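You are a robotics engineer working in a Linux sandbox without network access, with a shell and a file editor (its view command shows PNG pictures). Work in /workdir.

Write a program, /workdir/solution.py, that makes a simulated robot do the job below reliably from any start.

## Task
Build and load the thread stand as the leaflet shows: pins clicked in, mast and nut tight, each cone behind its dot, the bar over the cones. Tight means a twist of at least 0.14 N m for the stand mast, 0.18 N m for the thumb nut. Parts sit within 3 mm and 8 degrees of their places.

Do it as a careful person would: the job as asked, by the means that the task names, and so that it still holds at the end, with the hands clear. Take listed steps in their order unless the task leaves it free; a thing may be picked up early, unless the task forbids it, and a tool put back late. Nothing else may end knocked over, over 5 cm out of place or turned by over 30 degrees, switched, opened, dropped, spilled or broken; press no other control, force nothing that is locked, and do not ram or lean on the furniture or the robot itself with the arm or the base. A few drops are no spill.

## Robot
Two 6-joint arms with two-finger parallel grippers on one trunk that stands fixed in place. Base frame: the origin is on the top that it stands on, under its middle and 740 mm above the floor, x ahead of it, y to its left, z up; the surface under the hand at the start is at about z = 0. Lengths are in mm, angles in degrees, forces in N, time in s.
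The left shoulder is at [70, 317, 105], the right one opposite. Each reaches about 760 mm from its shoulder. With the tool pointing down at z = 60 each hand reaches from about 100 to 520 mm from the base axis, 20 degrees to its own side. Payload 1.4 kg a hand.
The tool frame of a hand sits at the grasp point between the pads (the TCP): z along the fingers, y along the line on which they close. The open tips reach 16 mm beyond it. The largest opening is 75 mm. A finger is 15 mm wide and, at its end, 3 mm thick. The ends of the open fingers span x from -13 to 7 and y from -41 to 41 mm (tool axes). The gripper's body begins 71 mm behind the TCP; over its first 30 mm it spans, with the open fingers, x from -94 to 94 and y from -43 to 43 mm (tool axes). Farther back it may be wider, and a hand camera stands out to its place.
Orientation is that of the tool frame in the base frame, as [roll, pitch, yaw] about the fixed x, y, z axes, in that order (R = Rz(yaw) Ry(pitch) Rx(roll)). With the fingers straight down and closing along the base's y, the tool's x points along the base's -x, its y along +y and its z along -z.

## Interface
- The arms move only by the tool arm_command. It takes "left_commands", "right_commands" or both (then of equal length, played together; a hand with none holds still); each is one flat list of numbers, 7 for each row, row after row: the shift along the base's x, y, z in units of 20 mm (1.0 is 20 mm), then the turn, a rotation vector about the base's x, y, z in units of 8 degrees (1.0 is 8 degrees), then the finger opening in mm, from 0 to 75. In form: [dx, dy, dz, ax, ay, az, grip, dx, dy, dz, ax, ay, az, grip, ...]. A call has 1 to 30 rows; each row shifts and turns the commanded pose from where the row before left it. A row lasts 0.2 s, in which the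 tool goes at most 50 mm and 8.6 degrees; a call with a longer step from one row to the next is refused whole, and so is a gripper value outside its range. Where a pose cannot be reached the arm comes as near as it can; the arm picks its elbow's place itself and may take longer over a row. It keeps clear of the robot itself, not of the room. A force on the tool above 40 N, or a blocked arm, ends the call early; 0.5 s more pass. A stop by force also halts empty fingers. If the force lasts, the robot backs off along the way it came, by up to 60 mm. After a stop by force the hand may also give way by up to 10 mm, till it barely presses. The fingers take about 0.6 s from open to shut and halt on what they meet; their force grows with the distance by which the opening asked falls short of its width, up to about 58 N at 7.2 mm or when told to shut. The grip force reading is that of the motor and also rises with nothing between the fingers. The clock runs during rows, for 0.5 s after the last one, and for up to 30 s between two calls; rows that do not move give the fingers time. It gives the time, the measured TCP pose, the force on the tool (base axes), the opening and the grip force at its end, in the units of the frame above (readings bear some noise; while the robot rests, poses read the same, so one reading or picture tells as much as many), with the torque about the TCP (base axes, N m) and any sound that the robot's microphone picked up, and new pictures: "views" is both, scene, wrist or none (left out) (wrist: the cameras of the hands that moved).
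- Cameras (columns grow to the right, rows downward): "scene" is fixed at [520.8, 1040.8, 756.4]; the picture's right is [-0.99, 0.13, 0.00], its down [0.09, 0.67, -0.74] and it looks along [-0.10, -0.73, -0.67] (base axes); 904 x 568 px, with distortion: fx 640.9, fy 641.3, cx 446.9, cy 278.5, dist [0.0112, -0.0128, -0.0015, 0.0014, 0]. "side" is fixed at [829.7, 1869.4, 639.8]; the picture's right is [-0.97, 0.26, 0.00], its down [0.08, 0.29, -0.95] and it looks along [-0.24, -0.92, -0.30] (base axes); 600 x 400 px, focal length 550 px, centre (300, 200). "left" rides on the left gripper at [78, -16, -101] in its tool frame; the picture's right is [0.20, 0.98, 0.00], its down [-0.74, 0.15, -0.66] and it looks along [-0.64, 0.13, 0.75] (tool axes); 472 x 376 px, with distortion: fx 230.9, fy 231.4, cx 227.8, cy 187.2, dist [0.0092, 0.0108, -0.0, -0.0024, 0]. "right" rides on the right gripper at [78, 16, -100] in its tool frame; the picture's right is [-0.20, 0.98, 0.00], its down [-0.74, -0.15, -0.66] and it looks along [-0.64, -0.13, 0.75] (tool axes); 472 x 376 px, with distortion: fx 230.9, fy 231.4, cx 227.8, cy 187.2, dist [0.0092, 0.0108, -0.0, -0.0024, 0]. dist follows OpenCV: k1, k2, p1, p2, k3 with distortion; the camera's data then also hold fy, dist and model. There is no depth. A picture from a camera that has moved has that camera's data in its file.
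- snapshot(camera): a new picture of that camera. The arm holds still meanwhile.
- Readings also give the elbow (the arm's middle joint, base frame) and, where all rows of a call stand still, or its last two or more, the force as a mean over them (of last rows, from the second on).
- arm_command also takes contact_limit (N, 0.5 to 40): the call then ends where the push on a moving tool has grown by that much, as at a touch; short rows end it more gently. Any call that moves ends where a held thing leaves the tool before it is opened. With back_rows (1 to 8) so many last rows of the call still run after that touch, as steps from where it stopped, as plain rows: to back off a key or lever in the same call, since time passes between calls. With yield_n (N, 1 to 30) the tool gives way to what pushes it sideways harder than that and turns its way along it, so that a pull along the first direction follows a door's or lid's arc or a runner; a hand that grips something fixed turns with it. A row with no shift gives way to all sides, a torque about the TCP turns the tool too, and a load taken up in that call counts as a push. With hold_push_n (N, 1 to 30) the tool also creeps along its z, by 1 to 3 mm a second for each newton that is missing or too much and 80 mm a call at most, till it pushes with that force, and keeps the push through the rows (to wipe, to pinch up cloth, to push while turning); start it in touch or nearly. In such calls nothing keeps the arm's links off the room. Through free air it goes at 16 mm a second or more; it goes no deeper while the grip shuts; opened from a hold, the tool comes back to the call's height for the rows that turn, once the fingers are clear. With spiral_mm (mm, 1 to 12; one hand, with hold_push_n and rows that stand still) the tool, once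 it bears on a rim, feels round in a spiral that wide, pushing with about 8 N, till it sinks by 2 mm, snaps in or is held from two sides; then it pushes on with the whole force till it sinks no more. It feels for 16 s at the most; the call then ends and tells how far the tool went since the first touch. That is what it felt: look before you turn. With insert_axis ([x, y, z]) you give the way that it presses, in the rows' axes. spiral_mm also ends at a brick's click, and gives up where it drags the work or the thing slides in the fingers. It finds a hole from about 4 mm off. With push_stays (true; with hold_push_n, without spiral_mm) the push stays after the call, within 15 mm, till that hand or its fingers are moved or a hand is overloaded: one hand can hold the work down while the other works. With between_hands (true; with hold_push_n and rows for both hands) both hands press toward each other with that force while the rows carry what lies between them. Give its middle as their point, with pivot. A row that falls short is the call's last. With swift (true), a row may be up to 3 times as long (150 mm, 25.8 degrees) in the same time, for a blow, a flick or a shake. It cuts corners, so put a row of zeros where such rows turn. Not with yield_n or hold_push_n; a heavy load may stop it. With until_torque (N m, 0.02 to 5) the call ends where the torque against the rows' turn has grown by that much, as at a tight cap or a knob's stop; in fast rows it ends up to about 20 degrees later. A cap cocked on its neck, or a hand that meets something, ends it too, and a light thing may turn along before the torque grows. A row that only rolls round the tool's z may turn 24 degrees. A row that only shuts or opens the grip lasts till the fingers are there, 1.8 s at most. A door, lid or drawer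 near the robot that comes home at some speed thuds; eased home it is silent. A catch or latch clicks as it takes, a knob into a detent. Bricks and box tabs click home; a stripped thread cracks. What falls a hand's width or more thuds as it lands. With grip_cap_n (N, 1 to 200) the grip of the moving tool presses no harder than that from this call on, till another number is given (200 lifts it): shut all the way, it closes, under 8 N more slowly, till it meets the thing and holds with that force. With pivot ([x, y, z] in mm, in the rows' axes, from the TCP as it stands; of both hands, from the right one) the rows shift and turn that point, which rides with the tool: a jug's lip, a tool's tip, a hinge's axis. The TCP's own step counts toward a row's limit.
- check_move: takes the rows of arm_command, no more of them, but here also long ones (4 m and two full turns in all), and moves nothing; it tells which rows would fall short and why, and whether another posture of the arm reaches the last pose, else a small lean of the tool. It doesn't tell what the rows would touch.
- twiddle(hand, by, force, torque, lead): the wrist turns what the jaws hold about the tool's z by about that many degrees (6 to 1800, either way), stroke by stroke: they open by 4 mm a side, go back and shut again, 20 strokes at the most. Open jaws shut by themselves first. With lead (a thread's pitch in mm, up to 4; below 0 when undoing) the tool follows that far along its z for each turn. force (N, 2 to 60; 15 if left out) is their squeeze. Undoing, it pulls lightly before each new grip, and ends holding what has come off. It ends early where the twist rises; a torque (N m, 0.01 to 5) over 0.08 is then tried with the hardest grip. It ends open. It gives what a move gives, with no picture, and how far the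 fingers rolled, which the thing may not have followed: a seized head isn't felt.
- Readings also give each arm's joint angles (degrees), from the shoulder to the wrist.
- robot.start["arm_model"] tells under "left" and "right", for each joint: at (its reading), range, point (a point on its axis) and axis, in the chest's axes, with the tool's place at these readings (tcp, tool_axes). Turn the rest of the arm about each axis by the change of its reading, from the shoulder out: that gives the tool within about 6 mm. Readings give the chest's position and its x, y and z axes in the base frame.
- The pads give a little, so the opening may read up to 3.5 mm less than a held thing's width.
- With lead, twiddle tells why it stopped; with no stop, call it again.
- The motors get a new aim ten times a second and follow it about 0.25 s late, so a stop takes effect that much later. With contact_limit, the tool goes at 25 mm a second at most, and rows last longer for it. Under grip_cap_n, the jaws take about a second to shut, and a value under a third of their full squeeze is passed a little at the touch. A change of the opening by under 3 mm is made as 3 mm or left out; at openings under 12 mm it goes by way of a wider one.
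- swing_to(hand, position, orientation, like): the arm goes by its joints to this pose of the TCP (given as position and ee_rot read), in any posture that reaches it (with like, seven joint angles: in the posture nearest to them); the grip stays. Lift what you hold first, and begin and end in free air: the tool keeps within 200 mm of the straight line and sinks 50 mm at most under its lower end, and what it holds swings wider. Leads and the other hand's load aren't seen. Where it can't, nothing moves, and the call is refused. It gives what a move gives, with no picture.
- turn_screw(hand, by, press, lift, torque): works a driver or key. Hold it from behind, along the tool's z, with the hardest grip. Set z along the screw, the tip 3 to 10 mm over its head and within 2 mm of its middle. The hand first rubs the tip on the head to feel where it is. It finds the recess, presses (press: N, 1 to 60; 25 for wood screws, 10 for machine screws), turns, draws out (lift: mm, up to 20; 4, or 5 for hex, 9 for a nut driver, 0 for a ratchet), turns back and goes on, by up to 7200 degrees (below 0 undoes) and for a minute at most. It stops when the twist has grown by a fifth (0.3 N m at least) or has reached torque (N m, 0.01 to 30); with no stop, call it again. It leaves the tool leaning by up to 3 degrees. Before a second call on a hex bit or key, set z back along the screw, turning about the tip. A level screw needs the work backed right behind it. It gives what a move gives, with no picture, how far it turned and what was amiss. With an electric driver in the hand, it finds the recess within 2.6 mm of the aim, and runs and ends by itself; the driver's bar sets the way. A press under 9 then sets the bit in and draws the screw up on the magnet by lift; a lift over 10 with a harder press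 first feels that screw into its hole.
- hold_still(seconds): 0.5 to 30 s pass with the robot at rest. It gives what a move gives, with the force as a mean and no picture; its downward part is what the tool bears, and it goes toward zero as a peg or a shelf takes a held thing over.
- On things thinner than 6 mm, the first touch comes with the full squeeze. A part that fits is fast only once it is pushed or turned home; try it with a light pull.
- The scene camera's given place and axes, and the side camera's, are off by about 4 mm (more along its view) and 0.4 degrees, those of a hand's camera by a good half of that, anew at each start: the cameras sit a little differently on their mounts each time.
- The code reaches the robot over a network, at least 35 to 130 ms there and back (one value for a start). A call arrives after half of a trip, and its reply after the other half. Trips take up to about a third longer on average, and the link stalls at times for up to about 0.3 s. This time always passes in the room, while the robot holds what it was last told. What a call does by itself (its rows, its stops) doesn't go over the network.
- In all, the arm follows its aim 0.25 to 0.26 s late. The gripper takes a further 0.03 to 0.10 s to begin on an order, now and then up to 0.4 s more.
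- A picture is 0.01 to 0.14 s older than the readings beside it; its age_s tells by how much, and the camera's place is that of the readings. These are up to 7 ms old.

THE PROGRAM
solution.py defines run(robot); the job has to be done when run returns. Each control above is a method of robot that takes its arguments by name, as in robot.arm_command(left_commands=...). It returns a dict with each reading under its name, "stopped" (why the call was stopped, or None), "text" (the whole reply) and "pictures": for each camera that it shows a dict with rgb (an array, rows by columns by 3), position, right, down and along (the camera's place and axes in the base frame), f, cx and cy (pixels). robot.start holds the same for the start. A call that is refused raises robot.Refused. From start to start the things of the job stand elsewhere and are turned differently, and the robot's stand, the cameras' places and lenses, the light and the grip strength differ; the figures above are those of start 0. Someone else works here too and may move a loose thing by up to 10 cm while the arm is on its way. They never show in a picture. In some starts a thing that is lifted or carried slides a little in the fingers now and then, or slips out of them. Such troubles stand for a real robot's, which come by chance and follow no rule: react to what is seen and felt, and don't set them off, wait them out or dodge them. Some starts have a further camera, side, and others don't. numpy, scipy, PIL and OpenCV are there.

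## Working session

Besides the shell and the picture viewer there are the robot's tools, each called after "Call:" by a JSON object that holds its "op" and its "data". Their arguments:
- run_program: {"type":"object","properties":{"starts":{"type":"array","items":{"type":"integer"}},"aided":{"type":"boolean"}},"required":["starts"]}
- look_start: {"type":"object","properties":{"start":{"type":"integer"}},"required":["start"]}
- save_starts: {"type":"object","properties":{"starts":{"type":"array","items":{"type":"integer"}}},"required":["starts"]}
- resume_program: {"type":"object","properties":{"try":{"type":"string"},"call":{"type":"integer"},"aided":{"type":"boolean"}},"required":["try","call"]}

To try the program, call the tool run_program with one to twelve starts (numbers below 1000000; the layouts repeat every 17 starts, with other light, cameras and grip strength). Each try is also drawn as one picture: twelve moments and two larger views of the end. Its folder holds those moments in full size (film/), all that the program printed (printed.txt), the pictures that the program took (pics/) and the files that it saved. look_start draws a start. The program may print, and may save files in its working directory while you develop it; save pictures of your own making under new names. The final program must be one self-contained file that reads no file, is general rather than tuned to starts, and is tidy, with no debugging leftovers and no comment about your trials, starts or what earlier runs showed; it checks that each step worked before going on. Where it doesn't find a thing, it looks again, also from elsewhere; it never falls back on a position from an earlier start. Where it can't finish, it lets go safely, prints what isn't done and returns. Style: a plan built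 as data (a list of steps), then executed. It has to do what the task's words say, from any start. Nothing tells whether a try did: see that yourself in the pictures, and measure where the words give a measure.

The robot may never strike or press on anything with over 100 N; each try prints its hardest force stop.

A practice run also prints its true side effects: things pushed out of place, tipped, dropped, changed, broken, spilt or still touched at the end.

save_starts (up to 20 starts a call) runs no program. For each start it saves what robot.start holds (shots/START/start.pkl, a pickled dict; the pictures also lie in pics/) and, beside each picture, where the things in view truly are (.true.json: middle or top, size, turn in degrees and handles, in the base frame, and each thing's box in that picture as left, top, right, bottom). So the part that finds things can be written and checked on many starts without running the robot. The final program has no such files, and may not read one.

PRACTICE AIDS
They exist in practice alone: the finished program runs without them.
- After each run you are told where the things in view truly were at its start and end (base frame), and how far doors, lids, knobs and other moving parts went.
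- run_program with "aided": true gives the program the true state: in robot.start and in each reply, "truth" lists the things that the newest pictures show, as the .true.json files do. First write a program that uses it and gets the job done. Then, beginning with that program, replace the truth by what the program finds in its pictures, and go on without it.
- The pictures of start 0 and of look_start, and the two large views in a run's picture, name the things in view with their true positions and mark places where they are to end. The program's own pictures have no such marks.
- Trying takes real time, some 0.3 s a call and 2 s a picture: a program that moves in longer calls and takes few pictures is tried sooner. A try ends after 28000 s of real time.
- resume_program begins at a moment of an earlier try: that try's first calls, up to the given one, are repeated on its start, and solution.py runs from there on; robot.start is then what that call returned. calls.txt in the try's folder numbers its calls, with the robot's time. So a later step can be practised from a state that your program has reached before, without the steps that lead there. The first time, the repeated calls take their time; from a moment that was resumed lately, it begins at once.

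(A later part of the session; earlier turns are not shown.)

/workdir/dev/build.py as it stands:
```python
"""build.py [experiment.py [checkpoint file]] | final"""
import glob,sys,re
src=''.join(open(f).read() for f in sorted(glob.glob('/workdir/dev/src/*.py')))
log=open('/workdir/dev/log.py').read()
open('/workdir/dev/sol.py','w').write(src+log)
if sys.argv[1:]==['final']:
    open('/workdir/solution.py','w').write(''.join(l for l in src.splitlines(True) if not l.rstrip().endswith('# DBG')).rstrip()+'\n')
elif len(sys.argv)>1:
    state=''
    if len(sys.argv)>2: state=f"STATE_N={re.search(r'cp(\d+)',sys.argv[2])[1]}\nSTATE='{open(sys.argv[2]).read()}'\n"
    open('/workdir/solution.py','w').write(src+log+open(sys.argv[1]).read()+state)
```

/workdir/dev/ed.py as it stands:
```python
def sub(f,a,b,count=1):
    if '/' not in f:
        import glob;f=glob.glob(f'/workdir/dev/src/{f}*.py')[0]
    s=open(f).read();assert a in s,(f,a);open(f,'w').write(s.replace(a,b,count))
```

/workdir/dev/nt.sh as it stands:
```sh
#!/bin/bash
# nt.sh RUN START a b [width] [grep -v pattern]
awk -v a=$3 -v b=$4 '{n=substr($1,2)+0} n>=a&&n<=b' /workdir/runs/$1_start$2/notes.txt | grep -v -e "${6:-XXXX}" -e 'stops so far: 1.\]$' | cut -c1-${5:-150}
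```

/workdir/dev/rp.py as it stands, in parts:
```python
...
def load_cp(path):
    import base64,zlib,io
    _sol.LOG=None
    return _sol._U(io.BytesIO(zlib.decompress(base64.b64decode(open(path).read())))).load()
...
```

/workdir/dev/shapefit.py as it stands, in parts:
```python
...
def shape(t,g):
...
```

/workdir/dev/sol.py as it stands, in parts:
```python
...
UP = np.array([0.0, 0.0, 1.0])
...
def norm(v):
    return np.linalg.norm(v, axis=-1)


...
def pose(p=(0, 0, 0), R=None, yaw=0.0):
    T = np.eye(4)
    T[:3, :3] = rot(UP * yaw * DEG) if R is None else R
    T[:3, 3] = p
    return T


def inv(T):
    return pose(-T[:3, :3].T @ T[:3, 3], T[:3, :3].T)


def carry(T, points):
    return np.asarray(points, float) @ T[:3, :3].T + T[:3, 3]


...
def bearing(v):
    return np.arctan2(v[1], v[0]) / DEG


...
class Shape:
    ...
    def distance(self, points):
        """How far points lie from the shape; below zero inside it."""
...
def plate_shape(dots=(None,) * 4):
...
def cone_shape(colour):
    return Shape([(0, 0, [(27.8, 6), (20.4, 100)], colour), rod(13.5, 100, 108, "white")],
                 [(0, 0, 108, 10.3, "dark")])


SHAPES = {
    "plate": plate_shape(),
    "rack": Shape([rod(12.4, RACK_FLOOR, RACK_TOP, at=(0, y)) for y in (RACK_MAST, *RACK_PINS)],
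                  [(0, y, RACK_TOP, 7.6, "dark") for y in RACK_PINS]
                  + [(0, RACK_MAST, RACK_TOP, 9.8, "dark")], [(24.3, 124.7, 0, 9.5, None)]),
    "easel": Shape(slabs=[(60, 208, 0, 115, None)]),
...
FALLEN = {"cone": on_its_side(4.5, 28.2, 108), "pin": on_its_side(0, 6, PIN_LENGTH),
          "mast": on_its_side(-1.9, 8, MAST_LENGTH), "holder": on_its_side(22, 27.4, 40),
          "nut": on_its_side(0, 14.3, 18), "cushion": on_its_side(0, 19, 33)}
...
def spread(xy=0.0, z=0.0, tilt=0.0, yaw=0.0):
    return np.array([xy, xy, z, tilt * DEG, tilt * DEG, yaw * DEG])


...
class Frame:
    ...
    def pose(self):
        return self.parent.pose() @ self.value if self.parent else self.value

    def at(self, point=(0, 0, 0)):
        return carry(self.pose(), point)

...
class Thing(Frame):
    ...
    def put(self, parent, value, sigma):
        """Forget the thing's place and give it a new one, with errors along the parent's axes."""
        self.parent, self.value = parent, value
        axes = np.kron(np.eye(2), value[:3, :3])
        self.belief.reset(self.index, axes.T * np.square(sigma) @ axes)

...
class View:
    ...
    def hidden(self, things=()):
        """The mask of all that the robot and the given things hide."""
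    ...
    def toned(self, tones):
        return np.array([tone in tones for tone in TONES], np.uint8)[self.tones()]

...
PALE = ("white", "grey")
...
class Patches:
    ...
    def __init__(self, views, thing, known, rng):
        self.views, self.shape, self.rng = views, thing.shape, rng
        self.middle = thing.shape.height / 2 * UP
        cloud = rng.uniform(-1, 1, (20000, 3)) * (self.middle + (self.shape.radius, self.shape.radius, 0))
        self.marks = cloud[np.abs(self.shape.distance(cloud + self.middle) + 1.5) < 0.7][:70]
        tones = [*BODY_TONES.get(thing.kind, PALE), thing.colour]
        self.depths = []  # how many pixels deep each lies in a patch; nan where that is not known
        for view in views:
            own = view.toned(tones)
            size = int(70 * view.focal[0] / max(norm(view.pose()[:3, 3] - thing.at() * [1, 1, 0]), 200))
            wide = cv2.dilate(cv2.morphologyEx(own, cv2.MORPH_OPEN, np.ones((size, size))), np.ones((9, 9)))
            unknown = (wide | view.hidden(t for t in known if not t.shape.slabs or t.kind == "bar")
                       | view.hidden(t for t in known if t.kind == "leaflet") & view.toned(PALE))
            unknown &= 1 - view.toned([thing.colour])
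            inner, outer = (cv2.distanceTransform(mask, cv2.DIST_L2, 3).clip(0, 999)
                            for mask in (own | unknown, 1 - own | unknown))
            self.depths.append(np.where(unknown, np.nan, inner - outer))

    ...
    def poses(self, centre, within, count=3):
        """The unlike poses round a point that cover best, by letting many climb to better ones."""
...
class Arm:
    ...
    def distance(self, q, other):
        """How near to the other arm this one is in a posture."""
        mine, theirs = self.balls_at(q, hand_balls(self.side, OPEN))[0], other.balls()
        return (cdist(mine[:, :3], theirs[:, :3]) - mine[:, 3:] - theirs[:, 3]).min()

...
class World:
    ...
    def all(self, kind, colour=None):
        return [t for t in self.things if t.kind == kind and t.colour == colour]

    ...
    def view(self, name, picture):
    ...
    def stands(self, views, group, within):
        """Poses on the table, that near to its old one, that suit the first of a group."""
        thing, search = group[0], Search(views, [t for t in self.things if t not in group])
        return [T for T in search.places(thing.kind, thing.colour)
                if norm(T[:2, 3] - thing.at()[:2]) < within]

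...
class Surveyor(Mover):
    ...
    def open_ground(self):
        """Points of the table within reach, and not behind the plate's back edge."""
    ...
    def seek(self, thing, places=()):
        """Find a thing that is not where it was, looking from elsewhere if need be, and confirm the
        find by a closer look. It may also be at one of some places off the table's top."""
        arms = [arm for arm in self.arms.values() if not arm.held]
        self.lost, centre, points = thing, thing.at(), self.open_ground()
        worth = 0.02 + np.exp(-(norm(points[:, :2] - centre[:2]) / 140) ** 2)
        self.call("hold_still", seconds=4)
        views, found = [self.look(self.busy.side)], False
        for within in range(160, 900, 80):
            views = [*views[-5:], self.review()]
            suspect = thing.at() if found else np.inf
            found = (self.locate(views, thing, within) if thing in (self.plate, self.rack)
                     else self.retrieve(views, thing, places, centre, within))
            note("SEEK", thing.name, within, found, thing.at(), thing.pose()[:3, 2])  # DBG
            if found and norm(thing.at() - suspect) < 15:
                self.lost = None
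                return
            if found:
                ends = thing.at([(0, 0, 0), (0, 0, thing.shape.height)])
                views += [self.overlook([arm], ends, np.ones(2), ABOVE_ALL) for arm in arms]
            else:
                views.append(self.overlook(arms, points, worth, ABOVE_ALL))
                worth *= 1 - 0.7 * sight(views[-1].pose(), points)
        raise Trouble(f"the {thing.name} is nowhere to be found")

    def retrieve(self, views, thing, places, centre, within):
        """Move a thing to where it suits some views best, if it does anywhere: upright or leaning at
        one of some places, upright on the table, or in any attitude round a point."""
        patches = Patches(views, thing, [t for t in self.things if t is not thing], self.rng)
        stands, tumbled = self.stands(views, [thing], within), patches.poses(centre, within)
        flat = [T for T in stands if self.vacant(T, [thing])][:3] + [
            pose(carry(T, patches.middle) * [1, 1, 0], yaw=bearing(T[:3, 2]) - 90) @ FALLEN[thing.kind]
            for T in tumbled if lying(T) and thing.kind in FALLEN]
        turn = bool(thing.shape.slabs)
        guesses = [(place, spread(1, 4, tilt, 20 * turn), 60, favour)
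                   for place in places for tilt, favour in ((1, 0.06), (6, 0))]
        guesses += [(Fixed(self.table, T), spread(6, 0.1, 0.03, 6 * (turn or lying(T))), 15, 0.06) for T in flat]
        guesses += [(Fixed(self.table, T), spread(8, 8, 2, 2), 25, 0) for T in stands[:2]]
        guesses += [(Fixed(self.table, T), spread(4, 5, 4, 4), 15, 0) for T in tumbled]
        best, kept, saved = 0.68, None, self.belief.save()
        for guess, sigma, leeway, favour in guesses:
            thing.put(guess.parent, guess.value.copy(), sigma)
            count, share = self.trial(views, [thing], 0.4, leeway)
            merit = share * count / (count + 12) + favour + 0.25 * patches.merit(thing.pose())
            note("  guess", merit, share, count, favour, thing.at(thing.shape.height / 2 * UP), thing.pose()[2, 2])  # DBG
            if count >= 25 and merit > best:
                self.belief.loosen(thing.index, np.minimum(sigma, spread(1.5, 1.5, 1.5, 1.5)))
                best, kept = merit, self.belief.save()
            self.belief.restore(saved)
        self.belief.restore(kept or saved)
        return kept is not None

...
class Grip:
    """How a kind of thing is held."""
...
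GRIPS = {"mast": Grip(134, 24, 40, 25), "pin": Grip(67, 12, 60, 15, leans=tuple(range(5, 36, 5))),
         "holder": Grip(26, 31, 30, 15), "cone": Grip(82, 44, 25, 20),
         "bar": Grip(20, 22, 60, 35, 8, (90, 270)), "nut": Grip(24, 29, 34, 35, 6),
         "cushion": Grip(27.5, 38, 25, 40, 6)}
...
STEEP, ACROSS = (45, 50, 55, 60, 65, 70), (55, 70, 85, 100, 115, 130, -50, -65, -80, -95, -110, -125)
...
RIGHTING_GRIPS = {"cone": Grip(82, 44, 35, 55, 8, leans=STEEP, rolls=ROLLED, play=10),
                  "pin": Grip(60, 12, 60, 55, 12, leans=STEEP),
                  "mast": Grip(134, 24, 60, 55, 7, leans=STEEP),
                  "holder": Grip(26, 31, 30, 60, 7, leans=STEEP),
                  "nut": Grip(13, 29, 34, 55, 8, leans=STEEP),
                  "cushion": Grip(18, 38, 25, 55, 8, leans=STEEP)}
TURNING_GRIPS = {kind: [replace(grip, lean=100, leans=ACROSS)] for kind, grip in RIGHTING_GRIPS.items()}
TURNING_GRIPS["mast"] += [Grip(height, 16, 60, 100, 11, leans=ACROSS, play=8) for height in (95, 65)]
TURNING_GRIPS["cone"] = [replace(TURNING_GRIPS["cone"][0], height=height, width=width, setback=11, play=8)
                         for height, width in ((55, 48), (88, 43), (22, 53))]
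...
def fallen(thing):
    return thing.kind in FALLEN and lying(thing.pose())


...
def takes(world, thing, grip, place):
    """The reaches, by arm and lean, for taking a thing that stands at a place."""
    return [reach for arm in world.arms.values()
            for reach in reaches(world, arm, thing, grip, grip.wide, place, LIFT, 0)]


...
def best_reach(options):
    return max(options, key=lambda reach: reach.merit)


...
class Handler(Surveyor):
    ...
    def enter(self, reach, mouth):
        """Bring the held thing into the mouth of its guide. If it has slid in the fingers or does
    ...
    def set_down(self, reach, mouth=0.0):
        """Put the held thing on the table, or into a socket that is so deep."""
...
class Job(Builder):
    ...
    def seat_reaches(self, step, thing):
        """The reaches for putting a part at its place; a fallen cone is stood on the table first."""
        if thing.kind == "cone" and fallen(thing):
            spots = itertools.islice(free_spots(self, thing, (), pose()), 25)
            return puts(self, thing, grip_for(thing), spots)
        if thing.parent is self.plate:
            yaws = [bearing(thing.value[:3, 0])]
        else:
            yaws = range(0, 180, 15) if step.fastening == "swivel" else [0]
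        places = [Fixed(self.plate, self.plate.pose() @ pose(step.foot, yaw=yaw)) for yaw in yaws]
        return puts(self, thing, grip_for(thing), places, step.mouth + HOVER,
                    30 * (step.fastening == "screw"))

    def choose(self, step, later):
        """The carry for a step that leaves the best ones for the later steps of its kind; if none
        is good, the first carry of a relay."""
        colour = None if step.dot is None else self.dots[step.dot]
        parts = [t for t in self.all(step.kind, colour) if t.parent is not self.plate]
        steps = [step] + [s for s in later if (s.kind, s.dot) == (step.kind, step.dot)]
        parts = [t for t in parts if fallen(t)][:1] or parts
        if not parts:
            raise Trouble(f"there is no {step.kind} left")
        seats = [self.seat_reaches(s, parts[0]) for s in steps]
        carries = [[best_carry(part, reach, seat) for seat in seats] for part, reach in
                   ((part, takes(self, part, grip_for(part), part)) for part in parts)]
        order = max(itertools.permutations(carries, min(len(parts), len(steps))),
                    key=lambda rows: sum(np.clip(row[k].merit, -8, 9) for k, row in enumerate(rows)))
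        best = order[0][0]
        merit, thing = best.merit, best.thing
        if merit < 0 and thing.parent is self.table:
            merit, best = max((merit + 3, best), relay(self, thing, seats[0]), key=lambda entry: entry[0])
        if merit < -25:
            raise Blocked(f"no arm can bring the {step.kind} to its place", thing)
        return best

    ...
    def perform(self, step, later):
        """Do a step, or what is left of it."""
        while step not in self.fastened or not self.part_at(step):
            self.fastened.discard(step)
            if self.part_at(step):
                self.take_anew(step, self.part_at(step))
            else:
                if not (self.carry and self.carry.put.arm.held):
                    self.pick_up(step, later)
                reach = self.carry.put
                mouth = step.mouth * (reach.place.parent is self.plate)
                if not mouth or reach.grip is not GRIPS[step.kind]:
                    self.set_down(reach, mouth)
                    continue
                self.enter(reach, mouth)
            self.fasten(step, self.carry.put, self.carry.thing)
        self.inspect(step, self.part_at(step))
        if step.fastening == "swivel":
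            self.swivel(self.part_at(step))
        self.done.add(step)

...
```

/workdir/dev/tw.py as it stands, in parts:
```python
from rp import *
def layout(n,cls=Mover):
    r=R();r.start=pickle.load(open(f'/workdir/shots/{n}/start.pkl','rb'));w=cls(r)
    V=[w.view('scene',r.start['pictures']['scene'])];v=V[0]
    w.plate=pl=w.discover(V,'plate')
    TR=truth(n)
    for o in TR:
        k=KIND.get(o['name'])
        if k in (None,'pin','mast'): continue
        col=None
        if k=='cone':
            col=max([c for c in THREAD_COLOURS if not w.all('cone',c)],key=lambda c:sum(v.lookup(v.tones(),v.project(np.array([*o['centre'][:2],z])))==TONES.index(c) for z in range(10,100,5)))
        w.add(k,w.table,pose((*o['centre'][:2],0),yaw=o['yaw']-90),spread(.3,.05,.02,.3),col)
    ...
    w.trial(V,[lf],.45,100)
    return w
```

```bash
cd /workdir && dev/nt.sh 030 15 96 122 170 'settle\|guess'; dev/nt.sh 030 5 26 40 170 'settle\|look' | awk '/guess/{ if ($4>0.6) print; next}{print}'; cat dev/ov.py | head -30
```

```text
#96 t195 look left mas117/0.9 hol21/1.0 hol59/0.9
#97 t196 closed mast 24.20 P[-6.84 1.61 134.95][-0.41 110.11 0.04]
#99 t198 look left mas91/0.8 rac18/0.8 hol54/0.9 hol71/1.0
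#99 t198 inhand P[-7.11 -0.11 135.56][0.02 110.02 0.74] 24.20 91/0.80
#102 t207 look left mas92/0.9 lea103/0.9 con36/0.7 con29/0.6
#102 t207 inhand P[-7.26 -0.17 135.58][-0.03 109.96 0.71] 24.20 92/0.91
#104 t208 look left mas92/0.9 lea104/1.0 con37/0.7 con29/0.6
#104 t208 inhand P[-7.25 -0.19 135.67][-0.05 109.92 0.68] 24.20 92/0.91
#110 t217 SLID mast 0.64 0.87 1.78 P[-2.59 1.14 -1.08][0.57 0.29 0.01]
#110 t217 look left mas90/0.9 lea103/1.0 con35/0.7 con29/0.5
#110 t217 inhand P[-5.37 0.03 136.73][-0.42 109.63 0.13] 24.20 90/0.87
#110 t217 probe mast (0, 0) [-4.10 -1.34 -0.56] [-0.52 -1.46 -1.45] [-3.34 0.86 -3.26] 0.50
#111 t219 lower [2.74 0.91 7.07] [-1.40 1.40 2.70]
#115 t224 look left lea92/1.0 mas16/0.6
#115 t224 ANEW mast 2.88 25 P[17.97 -0.03 37.07][0.20 -0.15 -0.00]
#118 t232 look right pla328/0.9 lea101/1.0 mas121/0.4 hol43/0.8 hol44/0.8
#118 t232 TROUBLE the mast is not where it was
#122 t238 look right pla328/0.9 lea101/1.0 hol43/0.8 hol44/0.8
#26 t42   guess 0.64 0.63 46 0.06 [660.78 -218.67 11.06] 0.03
#26 t42 SEEK mast 160 False [398.12 -62.59 56.22] [-0.00 -0.00 1.00]
#29 t49 REVIEW nut 29 0.00 [267.98 -98.83 0.00] [214.92 -116.20 -0.00]
#29 t49   guess 0.68 0.58 110 0.06 [655.33 -218.11 11.06] 0.03
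#29 t49   guess 0.70 0.62 116 0.06 [661.35 -218.45 11.07] 0.03
#29 t49   guess 0.71 0.62 125 0.06 [637.29 -217.05 11.07] 0.03
#29 t49   guess 0.71 0.62 138 0.06 [641.96 -217.64 11.07] 0.03
#29 t49 SEEK mast 240 True [545.03 -211.15 8.00] [1.00 -0.06 0.03]
#34 t59   guess 0.75 0.65 132 0.06 [643.28 -217.29 11.07] 0.03
#34 t59   guess 0.78 0.68 150 0.06 [641.59 -217.30 11.07] 0.03
#34 t59   guess 0.65 0.53 141 0.06 [676.30 -219.18 11.07] 0.03
#34 t59   guess 0.71 0.60 147 0.06 [662.44 -218.08 11.06] 0.03
#34 t59   guess 0.70 0.65 147 0 [642.69 -221.37 20.06] -0.03
#34 t59   guess 0.76 0.72 159 0 [644.29 -219.48 15.73] -0.04
#34 t59   guess 0.63 0.57 144 0 [668.93 -223.51 21.51] -0.19
#34 t59 SEEK mast 320 True [733.98 -220.63 8.00] [-1.00 0.04 0.03]
#39 t68   guess 0.73 0.65 139 0.06 [644.18 -216.86 11.06] 0.03
#39 t68   guess 0.62 0.61 114 0 [652.35 -212.55 0.28] -0.24
#39 t68 SEEK mast 400 True [736.55 -220.60 7.99] [-1.00 0.04 0.03]
#40 t68 TROUBLE no arm can bring the mast to its place
"""ov.py RUN cams a b [cols scale] : pictures with the believed outlines"""
from rp import *
d=sys.argv[1];L=readlog(d);B=[]
with open(d+'/belief.pkl','rb') as f:
    while True:
        try: B.append(pickle.load(f))
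        except EOFError: break
a,b=int(sys.argv[3]),int(sys.argv[4]);cols=int(sys.argv[5]) if len(sys.argv)>5 else 3;sc=float(sys.argv[6]) if len(sys.argv)>6 else 1.2
crop=eval(sys.argv[7]) if len(sys.argv)>7 else None
ims=[]
for n,c,T,things in B:
    if c not in sys.argv[2].split(',') or not a<=n<=b: continue
    p=[e for e in L if e[3]==n][-1][2]['pictures'][c];bl=Belief();v=View(p,Frame(bl,None,T,spread()),POLE_BALLS[:1]);v.raw=p['rgb']
    G=[Thing(bl,k,None,P,spread(),col) for k,col,P in things if k!='easel']
    im=draw(v,G,sc)
    if crop: x0,y0,x1,y1=[int(x*sc) for x in crop];im=im[y0:y1,x0:x1]
    ims.append(lab(im,f'{n}{c[0]}'))
mont(ims,'/workdir/tmp/m.png',cols)
```

```bash
cd /workdir && export OMP_NUM_THREADS=1 && python3 dev/ov.py runs/030_start5 scene,left,right 36 43 3 1.1 && cp tmp/m.png tmp/m1.png && python3 dev/ov.py runs/030_start15 scene,left,right 110 126 3 1.1
```

```text
(no output)
```

View /workdir/tmp/m1.png

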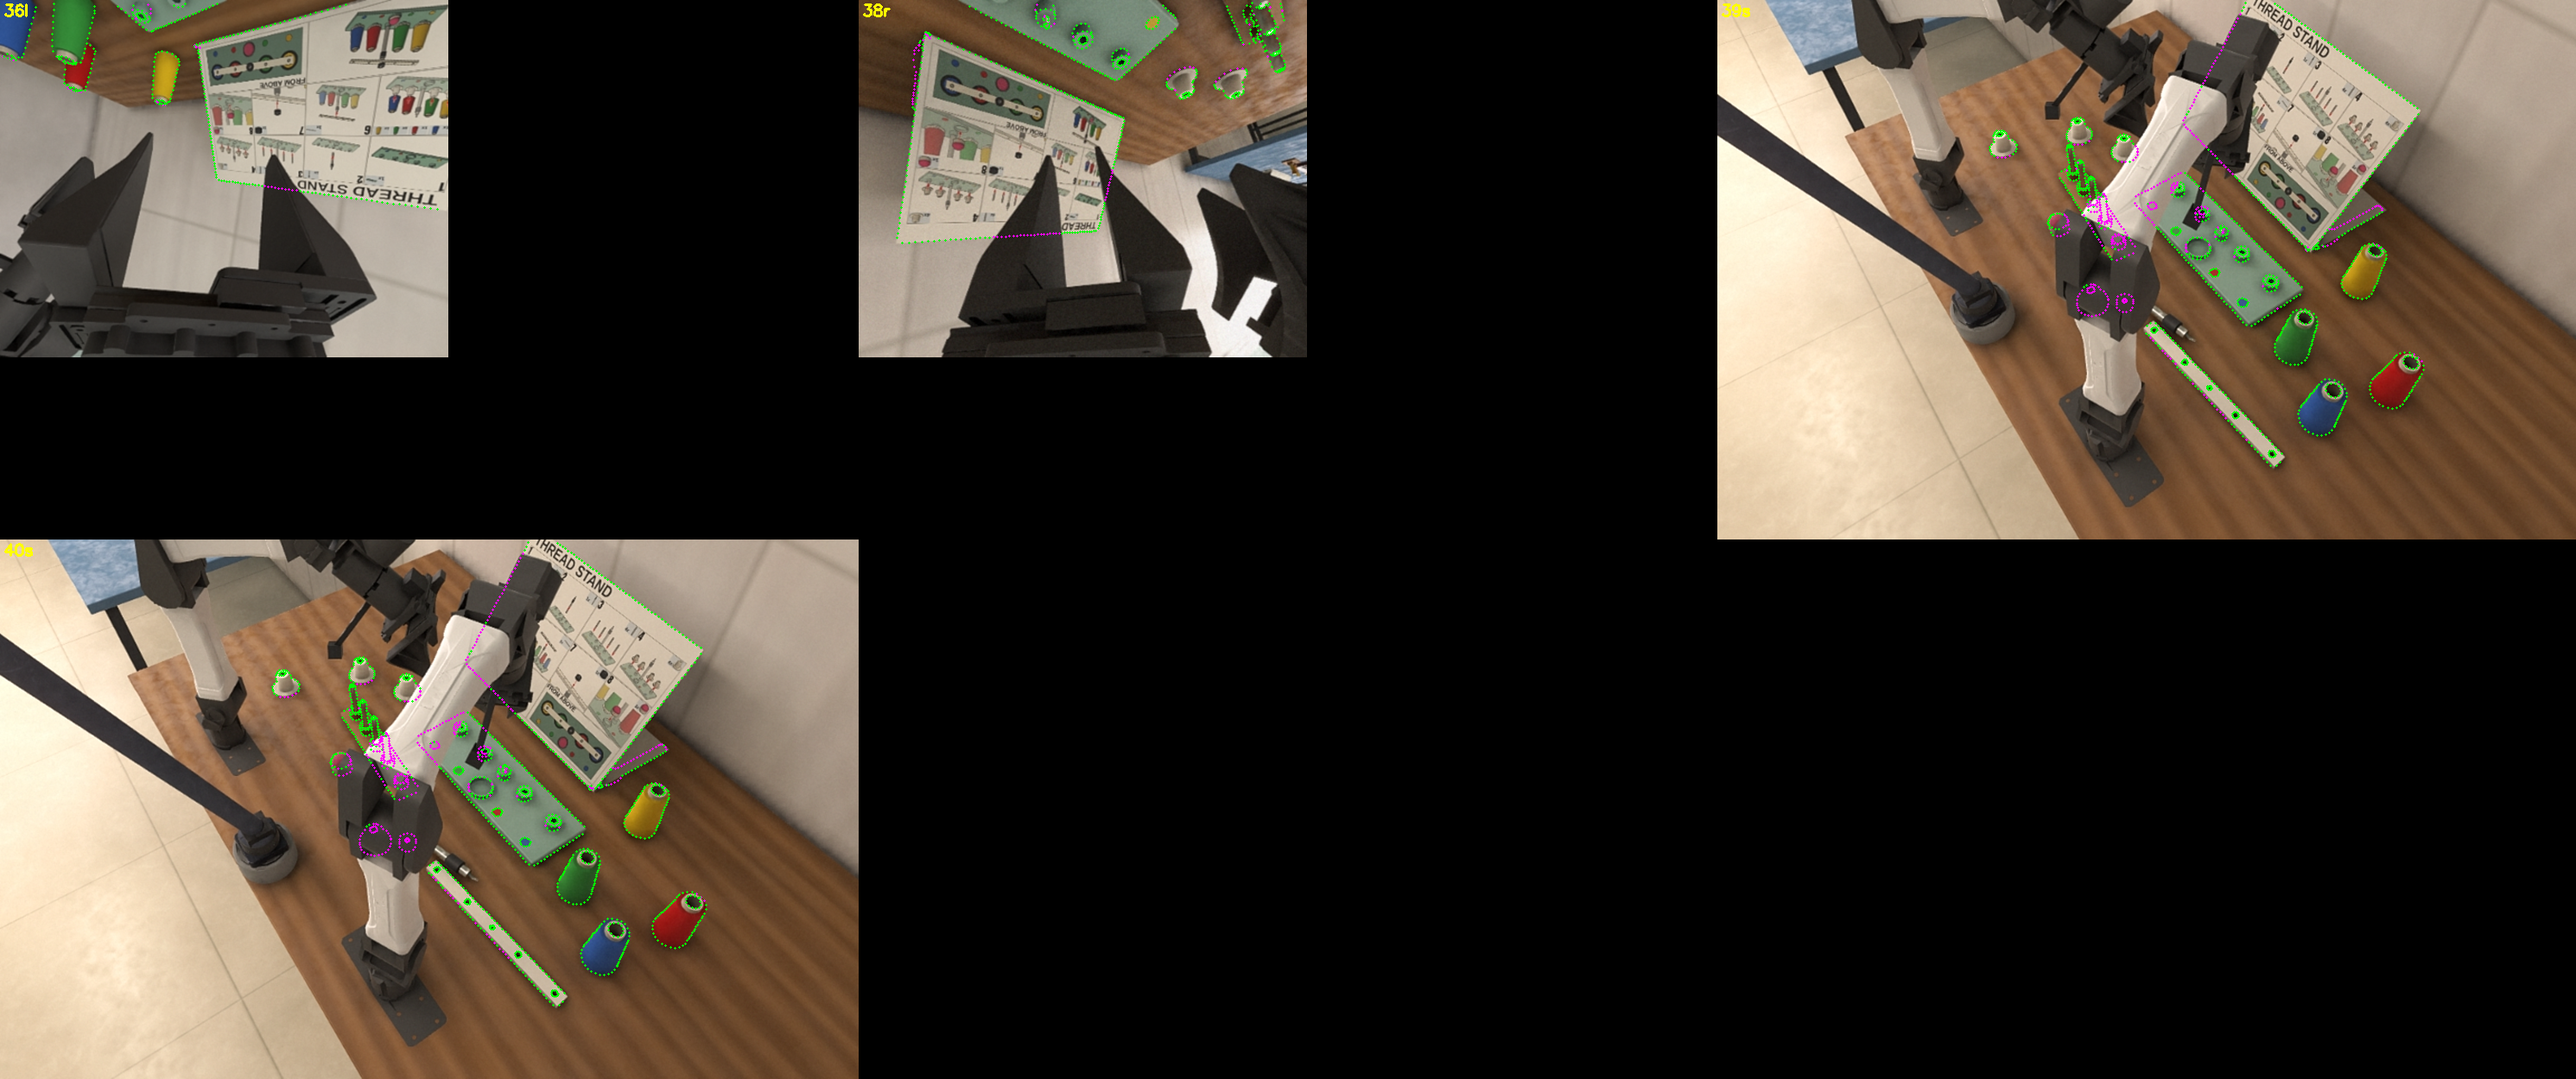

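View /workdir/tmp/m.png

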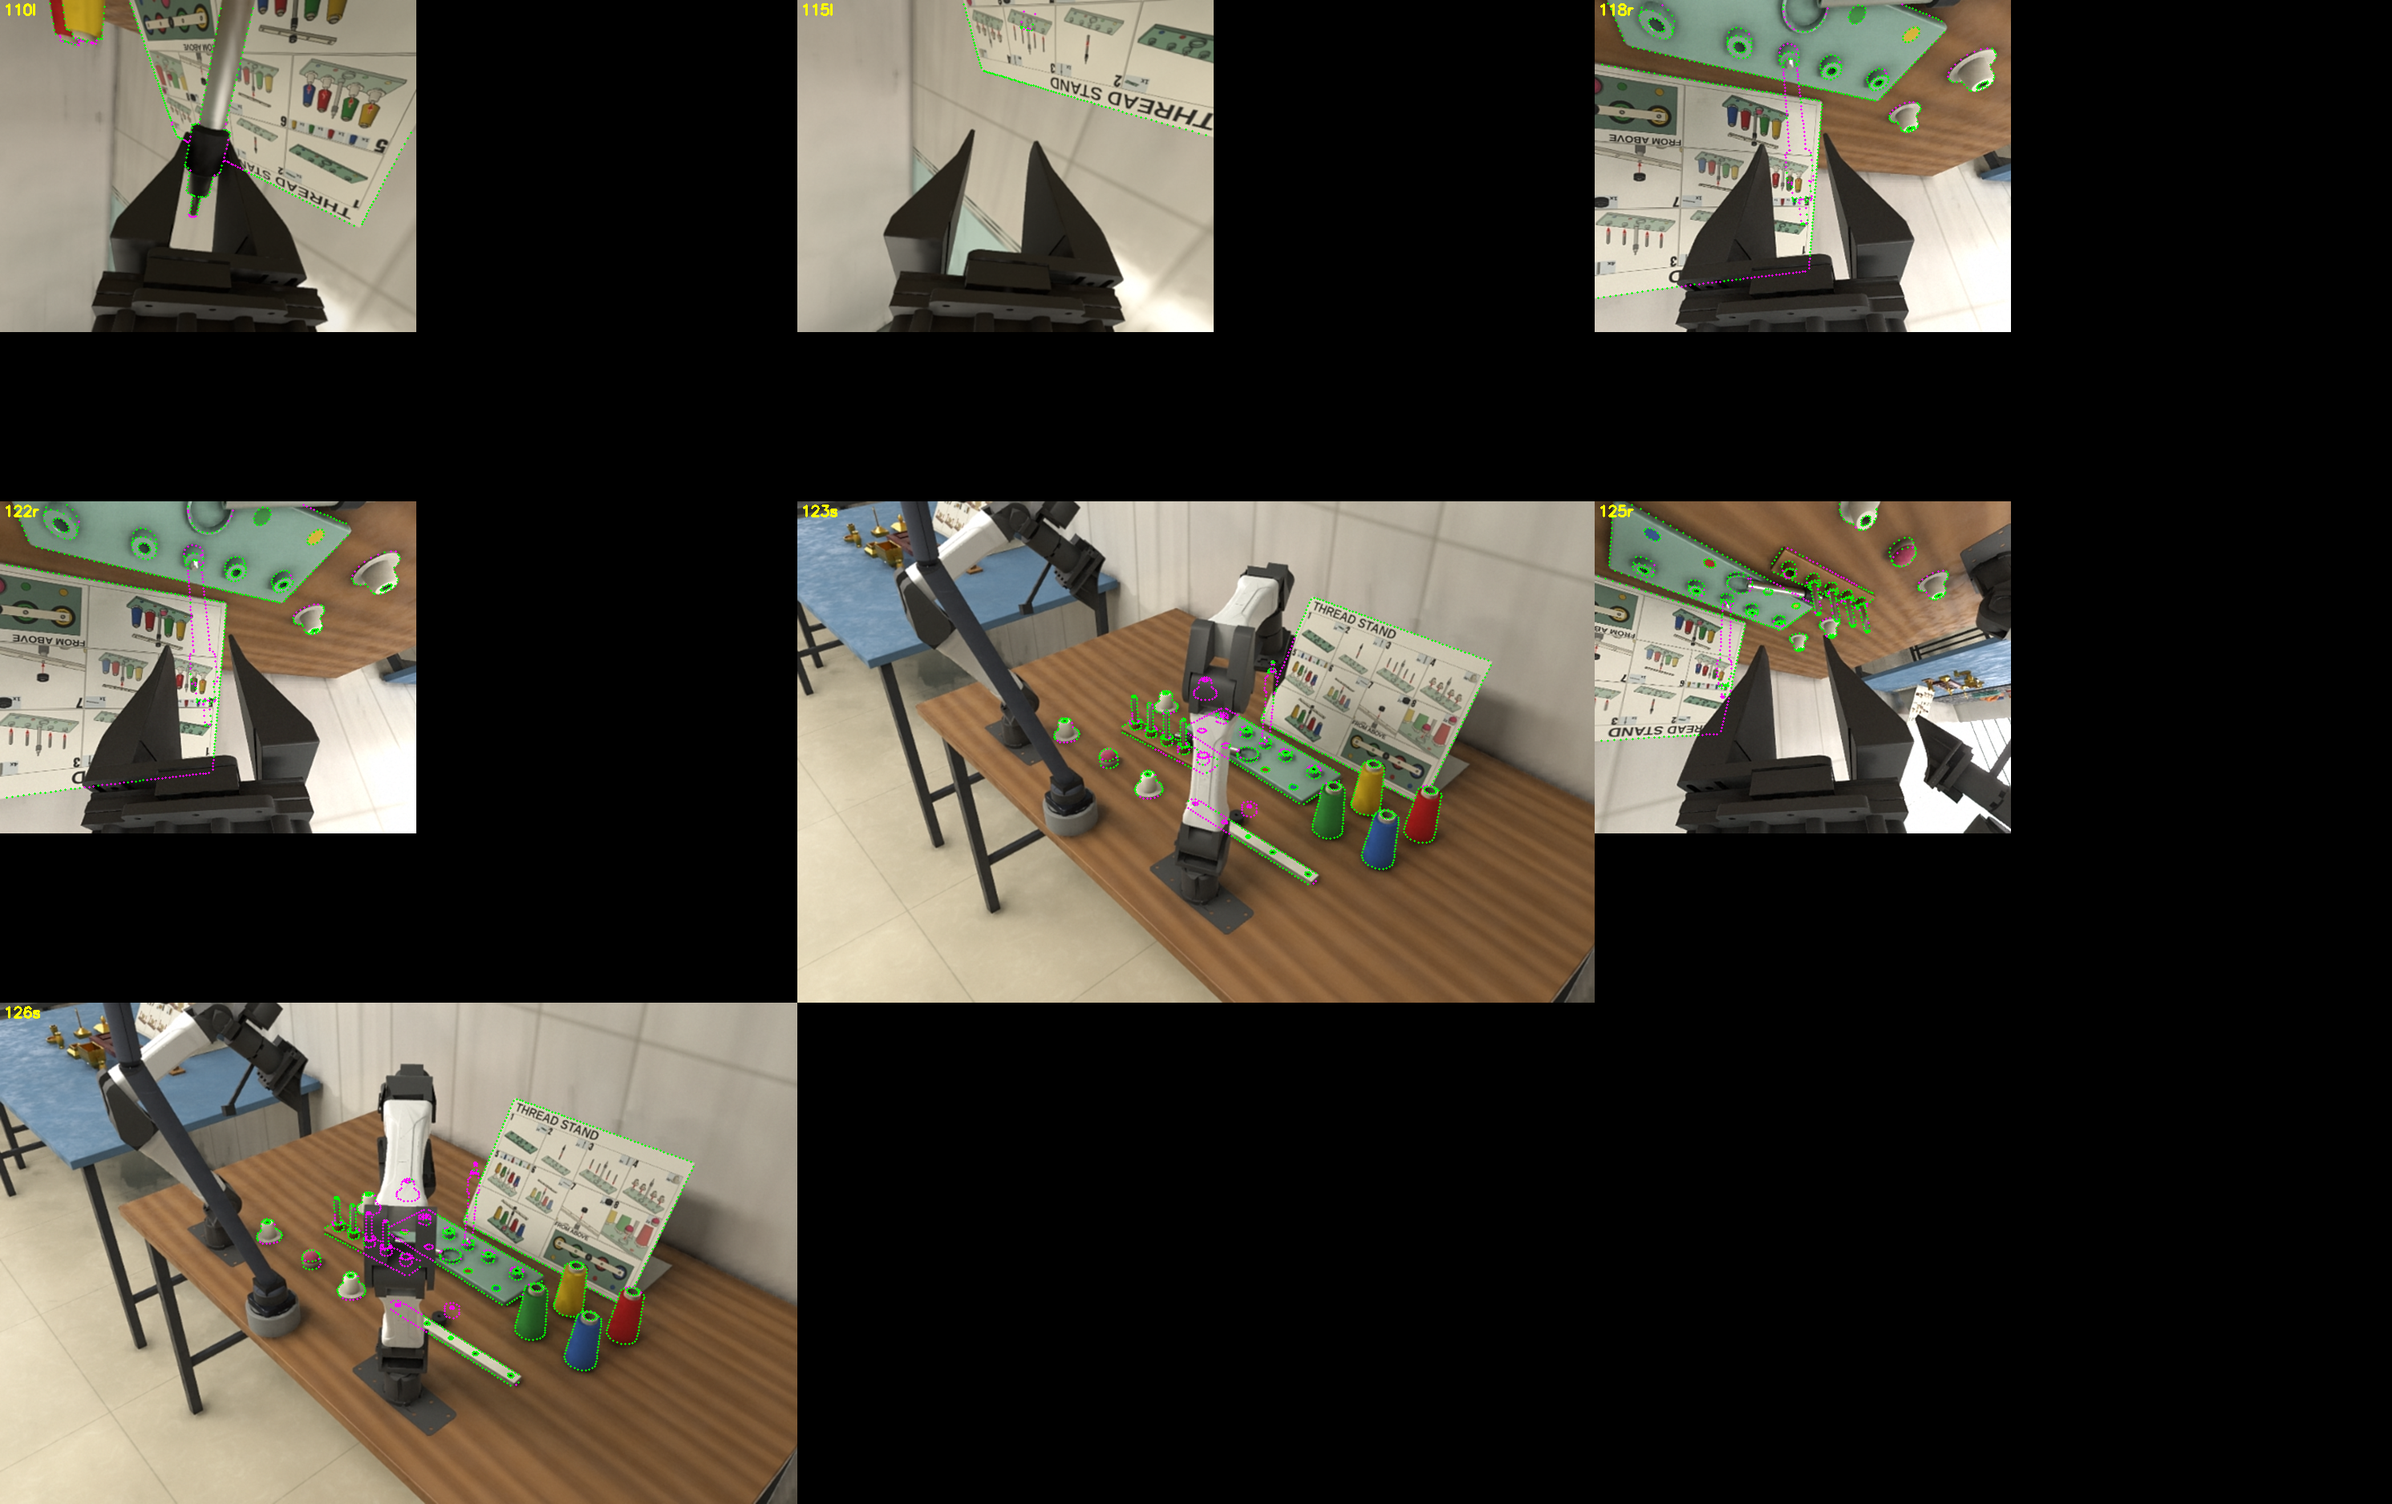

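```bash
cd /workdir && for s in 0 1 3 5 7 12 15 16; do echo "== $s"; grep -e DROPPED -e SEEK -e TROUBLE -e RESULT -e CARRY -e ANEW -e FAIL runs/030_start$s/notes.txt | awk 'f{print}/RESULT/{f=1}' | cut -c1-100 | grep -v "has slipped" | sed 's/ t[0-9]* / /;s/\.[0-9][0-9]\([] ].*\] \[\)/\1/' | head -11; done
```

```text
== 0
#191 CARRY pin 5.67 left 20 70 40 P[547.59 279.00 16.01][0.03 0.03 -45.26]
#201 DROPPED pin 3 14 [394.12 379.11 72.53]
#206 SEEK pin 160 False [394 379.29 72.46] [-0.01 -0.01 1.00]
#209 SEEK pin 240 False [394 379.28 72.44] [-0.01 -0.01 1.00]
#212 SEEK pin 320 False [393 379.28 72.36] [-0.01 -0.01 1.00]
#215 SEEK pin 400 False [393 379.32 72.36] [-0.01 -0.01 1.00]
#218 SEEK pin 480 True [879 733.54 6.00] [0.58 -0.82 0.00]
#223 SEEK pin 560 True [793 135.29 33.02] [-0.75 0.53 -0.39]
#228 SEEK pin 640 False [793 134.64 33.06] [-0.75 0.53 -0.39]
#231 SEEK pin 720 True [759 160.42 16.60] [0.54 -0.82 -0.18]
#236 SEEK pin 800 True [1590 1073.22 6.00] [0.93 -0.37 0.00]
== 1
#163 CARRY pin 6.02 left 15 340 330 P[440.13 34.28 15.88][-0.03 0.02 0.04]
#174 DROPPED pin 5 12 [395.07 83.34 65.58]
#179 SEEK pin 160 True [398 153.01 6.00] [0.91 -0.42 0.00]
#184 SEEK pin 240 True [398 153.17 6.00] [0.90 -0.43 0.00]
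#185 TROUBLE no arm can bring the pin to its place
#190 SEEK pin 160 True [398 152.75 6.00] [0.91 -0.42 -0.00]
#195 SEEK pin 240 True [618 15.58 6.00] [0.93 0.38 0.00]
#200 SEEK pin 320 True [622 28.02 6.00] [0.98 0.18 0.00]
#201 TROUBLE no arm can bring the pin to its place
#206 SEEK pin 160 True [481 68.73 9.92] [-1.00 0.00 0.01]
#211 SEEK pin 240 True [793 298.84 6.00] [-0.06 1.00 0.00]
== 3
#206 CARRY pin 6.06 left 15 340 330 P[439.26 85.15 15.91][-0.02 0.03 0.03]
#217 DROPPED pin 4 12 [334.56 138.33 74.17]
#222 SEEK pin 160 True [294 167.00 6.00] [0.98 -0.21 -0.00]
#226 SEEK pin 240 True [709 139.72 6.00] [-1.00 0.00 -0.00]
#231 SEEK pin 320 True [706 138.82 3.25] [-1.00 0.02 0.06]
#232 TROUBLE no arm can bring the pin to its place
#237 SEEK pin 160 False [706 138.96 3.16] [-1.00 0.02 0.05]
#240 SEEK pin 240 True [709 140.24 6.00] [-1.00 0.00 0.00]
#245 SEEK pin 320 True [627 138.18 6.00] [1.00 0.04 -0.00]
#250 SEEK pin 400 True [703 141.43 6.00] [-1.00 -0.04 0.00]
#255 SEEK pin 480 False [703 141.39 6.00] [-1.00 -0.04 0.00]
== 5
#167 CARRY pin 6.06 left 15 340 330 P[437.21 36.15 16.00][-0.03 0.01 0.38]
#177 DROPPED pin 4 12 [375.04 90.16 67.24]
#182 SEEK pin 160 True [237 -97.96 6.00] [0.22 -0.98 0.00]
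#187 SEEK pin 240 True [232 -95.92 11.30] [0.31 -0.93 -0.19]
#188 CARRY pin -13.62 right -95 180 180 P[490.44 -399.99 6.00][-71.21 68.02 71.21]
#193 TROUBLE the pin is not where it was
#198 SEEK pin 160 True [251 -174.59 6.00] [-0.23 0.97 -0.00]
#202 SEEK pin 240 True [251 -185.09 32.70] [-0.19 0.94 -0.28]
#206 SEEK pin 320 True [243 -139.86 6.01] [-0.26 0.97 0.00]
#211 SEEK pin 400 True [225 -68.60 9.37] [0.19 -0.97 0.15]
#215 SEEK pin 480 True [249 -180.17 18.37] [-0.16 0.97 -0.15]
== 7
#172 CARRY pin 5.94 left 15 340 330 P[438.67 34.65 15.93][-0.01 0.03 0.22]
#183 DROPPED pin 7 15 [372.40 99.04 82.22]
#188 SEEK pin 160 True [329 133.55 6.00] [0.87 -0.49 -0.00]
#193 SEEK pin 240 True [330 135.20 6.00] [0.85 -0.52 0.00]
#194 TROUBLE no arm can bring the pin to its place
#199 SEEK pin 160 False [330 135.21 6.00] [0.85 -0.52 0.00]
#202 SEEK pin 240 True [340 619.57 6.00] [0.98 -0.20 0.00]
#207 SEEK pin 320 True [344 618.83 6.00] [0.98 -0.20 0.00]
#208 CARRY pin 4.41 left 100 0 0 P[208.92 -65.51 6.00][38.73 83.82 -38.73]
#211 TROUBLE the pin is not where it was
#216 SEEK pin 160 False [344 618.83 6.08] [0.98 -0.20 0.00]
== 12
#198 CARRY pin 5.96 left 15 340 330 P[438.95 35.52 16.04][-0.01 0.03 -0.01]
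#209 DROPPED pin 7 12 [413.71 53.96 60.74]
#213 SEEK pin 160 True [407 172.48 6.00] [0.99 0.17 -0.00]
#218 SEEK pin 240 True [406 172.41 5.99] [0.99 0.17 -0.00]
#219 TROUBLE no arm can bring the pin to its place
#224 SEEK pin 160 True [406 171.08 6.00] [0.98 0.22 0.00]
#229 SEEK pin 240 False [405 171.09 6.00] [0.98 0.22 0.00]
#232 SEEK pin 320 False [405 171.09 6.00] [0.98 0.22 0.00]
#235 SEEK pin 400 False [405 171.13 6.00] [0.98 0.22 0.00]
#238 SEEK pin 480 True [262 539.32 36.19] [-0.96 0.24 -0.17]
#243 SEEK pin 560 False [262 539.35 36.18] [-0.96 0.24 -0.17]
== 15
#275 CARRY pin 5.98 left 15 340 330 P[439.35 35.79 15.95][-0.05 0.04 -0.11]
#285 DROPPED pin 6 14 [381.49 80.04 68.88]
#290 SEEK pin 160 True [369 -99.10 28.69] [-0.22 0.97 -0.13]
#295 SEEK pin 240 False [369 -99.12 28.69] [-0.22 0.97 -0.13]
#298 SEEK pin 320 False [369 -99.13 28.69] [-0.22 0.97 -0.13]
#301 SEEK pin 400 False [369 -99.13 28.69] [-0.22 0.97 -0.13]
#304 SEEK pin 480 False [369 -99.13 28.69] [-0.22 0.97 -0.13]
#307 SEEK pin 560 False [369 -99.10 28.69] [-0.22 0.97 -0.13]
#310 SEEK pin 640 True [-30 612.20 5.26] [0.99 -0.14 -0.04]
#315 SEEK pin 720 False [-30 612.26 5.26] [0.99 -0.14 -0.04]
#318 SEEK pin 800 False [-30 612.24 5.25] [0.99 -0.14 -0.04]
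== 16
#160 CARRY pin 5.99 left 15 340 330 P[438.55 34.92 15.92][-0.02 0.01 0.26]
#171 DROPPED pin 11 14 [434.19 43.55 50.55]
#175 SEEK pin 160 True [423 87.95 0.02] [-0.17 -0.01 0.99]
#180 SEEK pin 240 True [678 -326.91 53.77] [-0.64 0.21 -0.74]
#185 SEEK pin 320 True [404 75.44 3.17] [0.03 0.13 0.99]
#190 SEEK pin 400 False [404 75.47 3.17] [0.03 0.13 0.99]
#193 SEEK pin 480 True [407 622.75 6.00] [0.93 -0.38 0.00]
#198 SEEK pin 560 False [408 622.78 6.00] [0.93 -0.38 0.00]
#201 SEEK pin 640 False [408 622.78 6.00] [0.93 -0.38 0.00]
#204 SEEK pin 720 True [247 598.01 6.00] [1.00 -0.01 -0.00]
#209 SEEK pin 800 True [248 599.07 6.00] [1.00 -0.03 -0.00]
```

```bash
cd /workdir && export OMP_NUM_THREADS=1 && python3 - <<'EOF'
import sys;sys.path.insert(0,'dev')
from ed import sub
sub('45','''                       | view.hidden(t for t in known if t.kind == "leaflet") & view.toned(PALE))
''','''                       | view.hidden(t for t in known if t.kind in ("easel", "leaflet")) & view.toned(PALE))
''')
sub('65','''        stands, tumbled = self.stands(views, [thing], within), patches.poses(centre, within)
''','''        stands, tumbled = self.stands(views, [thing], within), [thing.pose(), *patches.poses(centre, within)]
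''')
sub('65','''            merit = share * count / (count + 12) + favour + 0.25 * patches.merit(thing.pose())
''','''            away = norm((thing.at(patches.middle) - centre)[:2])
            merit = (share * count / (count + 12) + favour + 0.25 * patches.merit(thing.pose())
                     - 0.1 * (away / 350) ** 2)
''')
sub('65','self.lost, centre, points = thing, thing.at(), self.open_ground()','self.lost, centre, points = thing, thing.at(thing.shape.height / 2 * UP), self.open_ground()')
sub('65','for within in range(160, 900, 80):','for within in range(160, 700, 50):')
sub('70','''TURNING_GRIPS["mast"] += [Grip(height, 16, 60, 100, 11, leans=ACROSS, play=8) for height in (95, 65)]
''','''TURNING_GRIPS["pin"] += [Grip(height, 12, 60, 100, 12, leans=ACROSS, play=8) for height in (41, 18, 66)]
TURNING_GRIPS["mast"] += [Grip(height, 16, 60, 100, 11, leans=ACROSS, play=8) for height in (95, 65)]
''')
sub('90','''a fallen cone is stood on the table first."""
        if thing.kind == "cone" and fallen(thing):''','''a fallen one is stood on the table first."""
        if fallen(thing):''')
sub('90','''                mouth = step.mouth * (reach.place.parent is self.plate)
                if not mouth or reach.grip is not GRIPS[step.kind]:
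                    self.set_down(reach, mouth)
                    continue
                self.enter(reach, mouth)
''','''                if reach.place.parent is self.table:
                    self.set_down(reach)
                    continue
                self.enter(reach, step.mouth)
''')
sub('90','''        steps = [step] + [s for s in later if (s.kind, s.dot) == (step.kind, step.dot)]
        parts = [t for t in parts if fallen(t)][:1] or parts
''','''        parts = [t for t in parts if fallen(t)][:1] or parts
        steps = [step] + [s for s in later if (s.kind, s.dot) == (step.kind, step.dot)][:len(parts) - 1]
''')
EOF
python3 dev/build.py; cat dev/dry.py | head -60; ls runs/030_start7 | head -20
```

```text
"""kinematic dry run of the job: no robot, no pictures"""
import sys;sys.path.insert(0,'/workdir/dev')
from tw import *
import sol,collections
class V:
    support=collections.defaultdict(lambda:(100,1.0))
class Dry(Job):
    trace=''
    def play(s,arm,ends,**o):
        s.busy=arm;arm.aim=arm.q=np.array(ends[-1]);arm.joints.q=arm.q
        arm.gap=max(arm.grip,s.width) if arm.grip==0 else arm.grip
    def follow(s,arm,path,pace=0,push=None): s.play(arm,path)
    def look(s,name,picture=None): return V()
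    def review(s): return V()
    def reconsider(s,*a): pass
    def seek(s,*a): s.lost=None
    def lower(s,reach):
        super().lower(reach)
        if reach.arm.held.kind=='mast': s.steer(reach.arm,s.holding_at(reach,4.2))
    def centre_in_hand(s,arm): pass
    def close_on(s,reach,thing,sq): s.width=reach.grip.width;s.set_grip(reach.arm,0)
    def check_hold(s,arm): pass
    def click(s,reach): s.sounds="snap"
    def screw(s,*a): pass
    def inspect(s,*a): pass
    def swivel(s,bar): bar.value=pose(bar.value[:3,3])
    def choose(s,step,later):
        c=super().choose(step,later);s.trace+=f' {c.take.arm.side[0]}{c.take.lean:.0f}h{c.take.grip.height:.0f}/{c.merit:.0f}'+('' if c.put.place.parent is s.plate else '>')
        return c
    def recover(s,t):
        if not s.trace.endswith(f'[{str(t)[:22]}]'): s.trace+=f'[{str(t)[:22]}]'
        super().recover(t)
sol.note=lambda *a:None
sol.checkpoint=lambda *a:None
def world(n,kind):
    w=layout(n,Dry);w.dots=THREAD_COLOURS
    for a in w.arms.values(): w.rise(a)
    for s in PLAN:
        if s.kind==kind: break
        P=[t for t in w.all(s.kind) if t.parent is not w.plate];P[0].put(w.plate,pose(s.foot),spread());w.done.add(s)
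    return w
def fell(w,t,rng):
    balls=t.shape.balls()
    def room(T):
        pts=carry(T,balls[:,:3]);feet=np.vstack([POLE_BALLS[:1],*(foot_balls(s)[:1] for s in SIGN)])
        return min(min((o.shape.distance(carry(inv(o.pose()),pts))-balls[:,3]).min() for o in w.things if o is not t),(cdist(pts,feet[:,:3])-feet[:,3]-balls[:,3:]).min()-15,pts[:,0].min()-40)
    while True:
        p=t.at()+rng.uniform(0,.6)*(w.plate.at()-t.at())
        T=pose((*(p[:2]+rng.normal(size=2)*40),0),yaw=rng.uniform(0,360))@FALLEN[t.kind]
        if room(T)>0: break
    if t.kind=='cone':
        apex=carry(T,(0,0,360))*[1,1,0];sense=rng.choice([-1,1])
        for k in range(int(rng.uniform(0,45)/.3)):
            N=turned(T,sense*UP*.3*DEG,apex)
            if room(N)<0: break
            T=N
    t.put(w.table,T,spread());return T,room(T)
belief.pkl
calls.txt
cp171.txt
cp7.txt
film
film.png
log.pkl
notes.txt
pics
printed.txt
solution.py
```

```bash
cd /workdir && export OMP_NUM_THREADS=1 && python3 - <<'EOF'
import sys;sys.path.insert(0,'dev')
from ed import sub
sub('90','permutations(carries, min(len(parts), len(steps))),','permutations(carries, len(steps)),')
EOF
python3 dev/build.py; cat > tmp/t82.py <<'EOF'
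import sys;sys.path.insert(0,'dev')
from drops import *
sol.DJob=sol.Job
for s,foot,d in [(1,(398,153),(.9,-.43)),(3,(294,167),(.98,-.21)),(7,(330,135),(.85,-.52)),(12,(406,172),(.99,.17))]:
    f=sorted(glob.glob(f'runs/030_start{s}/cp*.txt'),key=len)[-1];w,_=load_cp(f)
    for t in w.things: t.shape=cone_shape(t.colour) if t.kind=='cone' else plate_shape(w.dots) if t.kind=='plate' else SHAPES[t.kind]
    t=w.all('pin')[-1];d=np.array([*d,0]);T=pose(np.r_[foot,0]+41*d,yaw=bearing(d)-90)@FALLEN['pin']
    t.put(w.table,inv(w.table.pose())@T,spread())
    print(s,[round(best_reach(takes(w,t,g,t)).merit) for g in [RIGHTING_GRIPS['pin'],*TURNING_GRIPS['pin']]],sorted((round(o.shape.distance(carry(inv(o.pose()),t.at(np.outer(np.arange(0,83,10),UP)))).min()),o.kind) for o in w.things if o is not t)[:2])
EOF
python3 tmp/t82.py
```

```text
1 [-99, -99, -99, 6, -99] [(7, 'holder'), (45, 'plate')]
3 [-99, -9, 4, -99, 0] [(18, 'cushion'), (26, 'plate')]
7 [-99, -99, 3, 5, -12] [(19, 'plate'), (22, 'holder')]
12 [-99, -8, -99, -99, 4] [(-2, 'holder'), (81, 'holder')]
```

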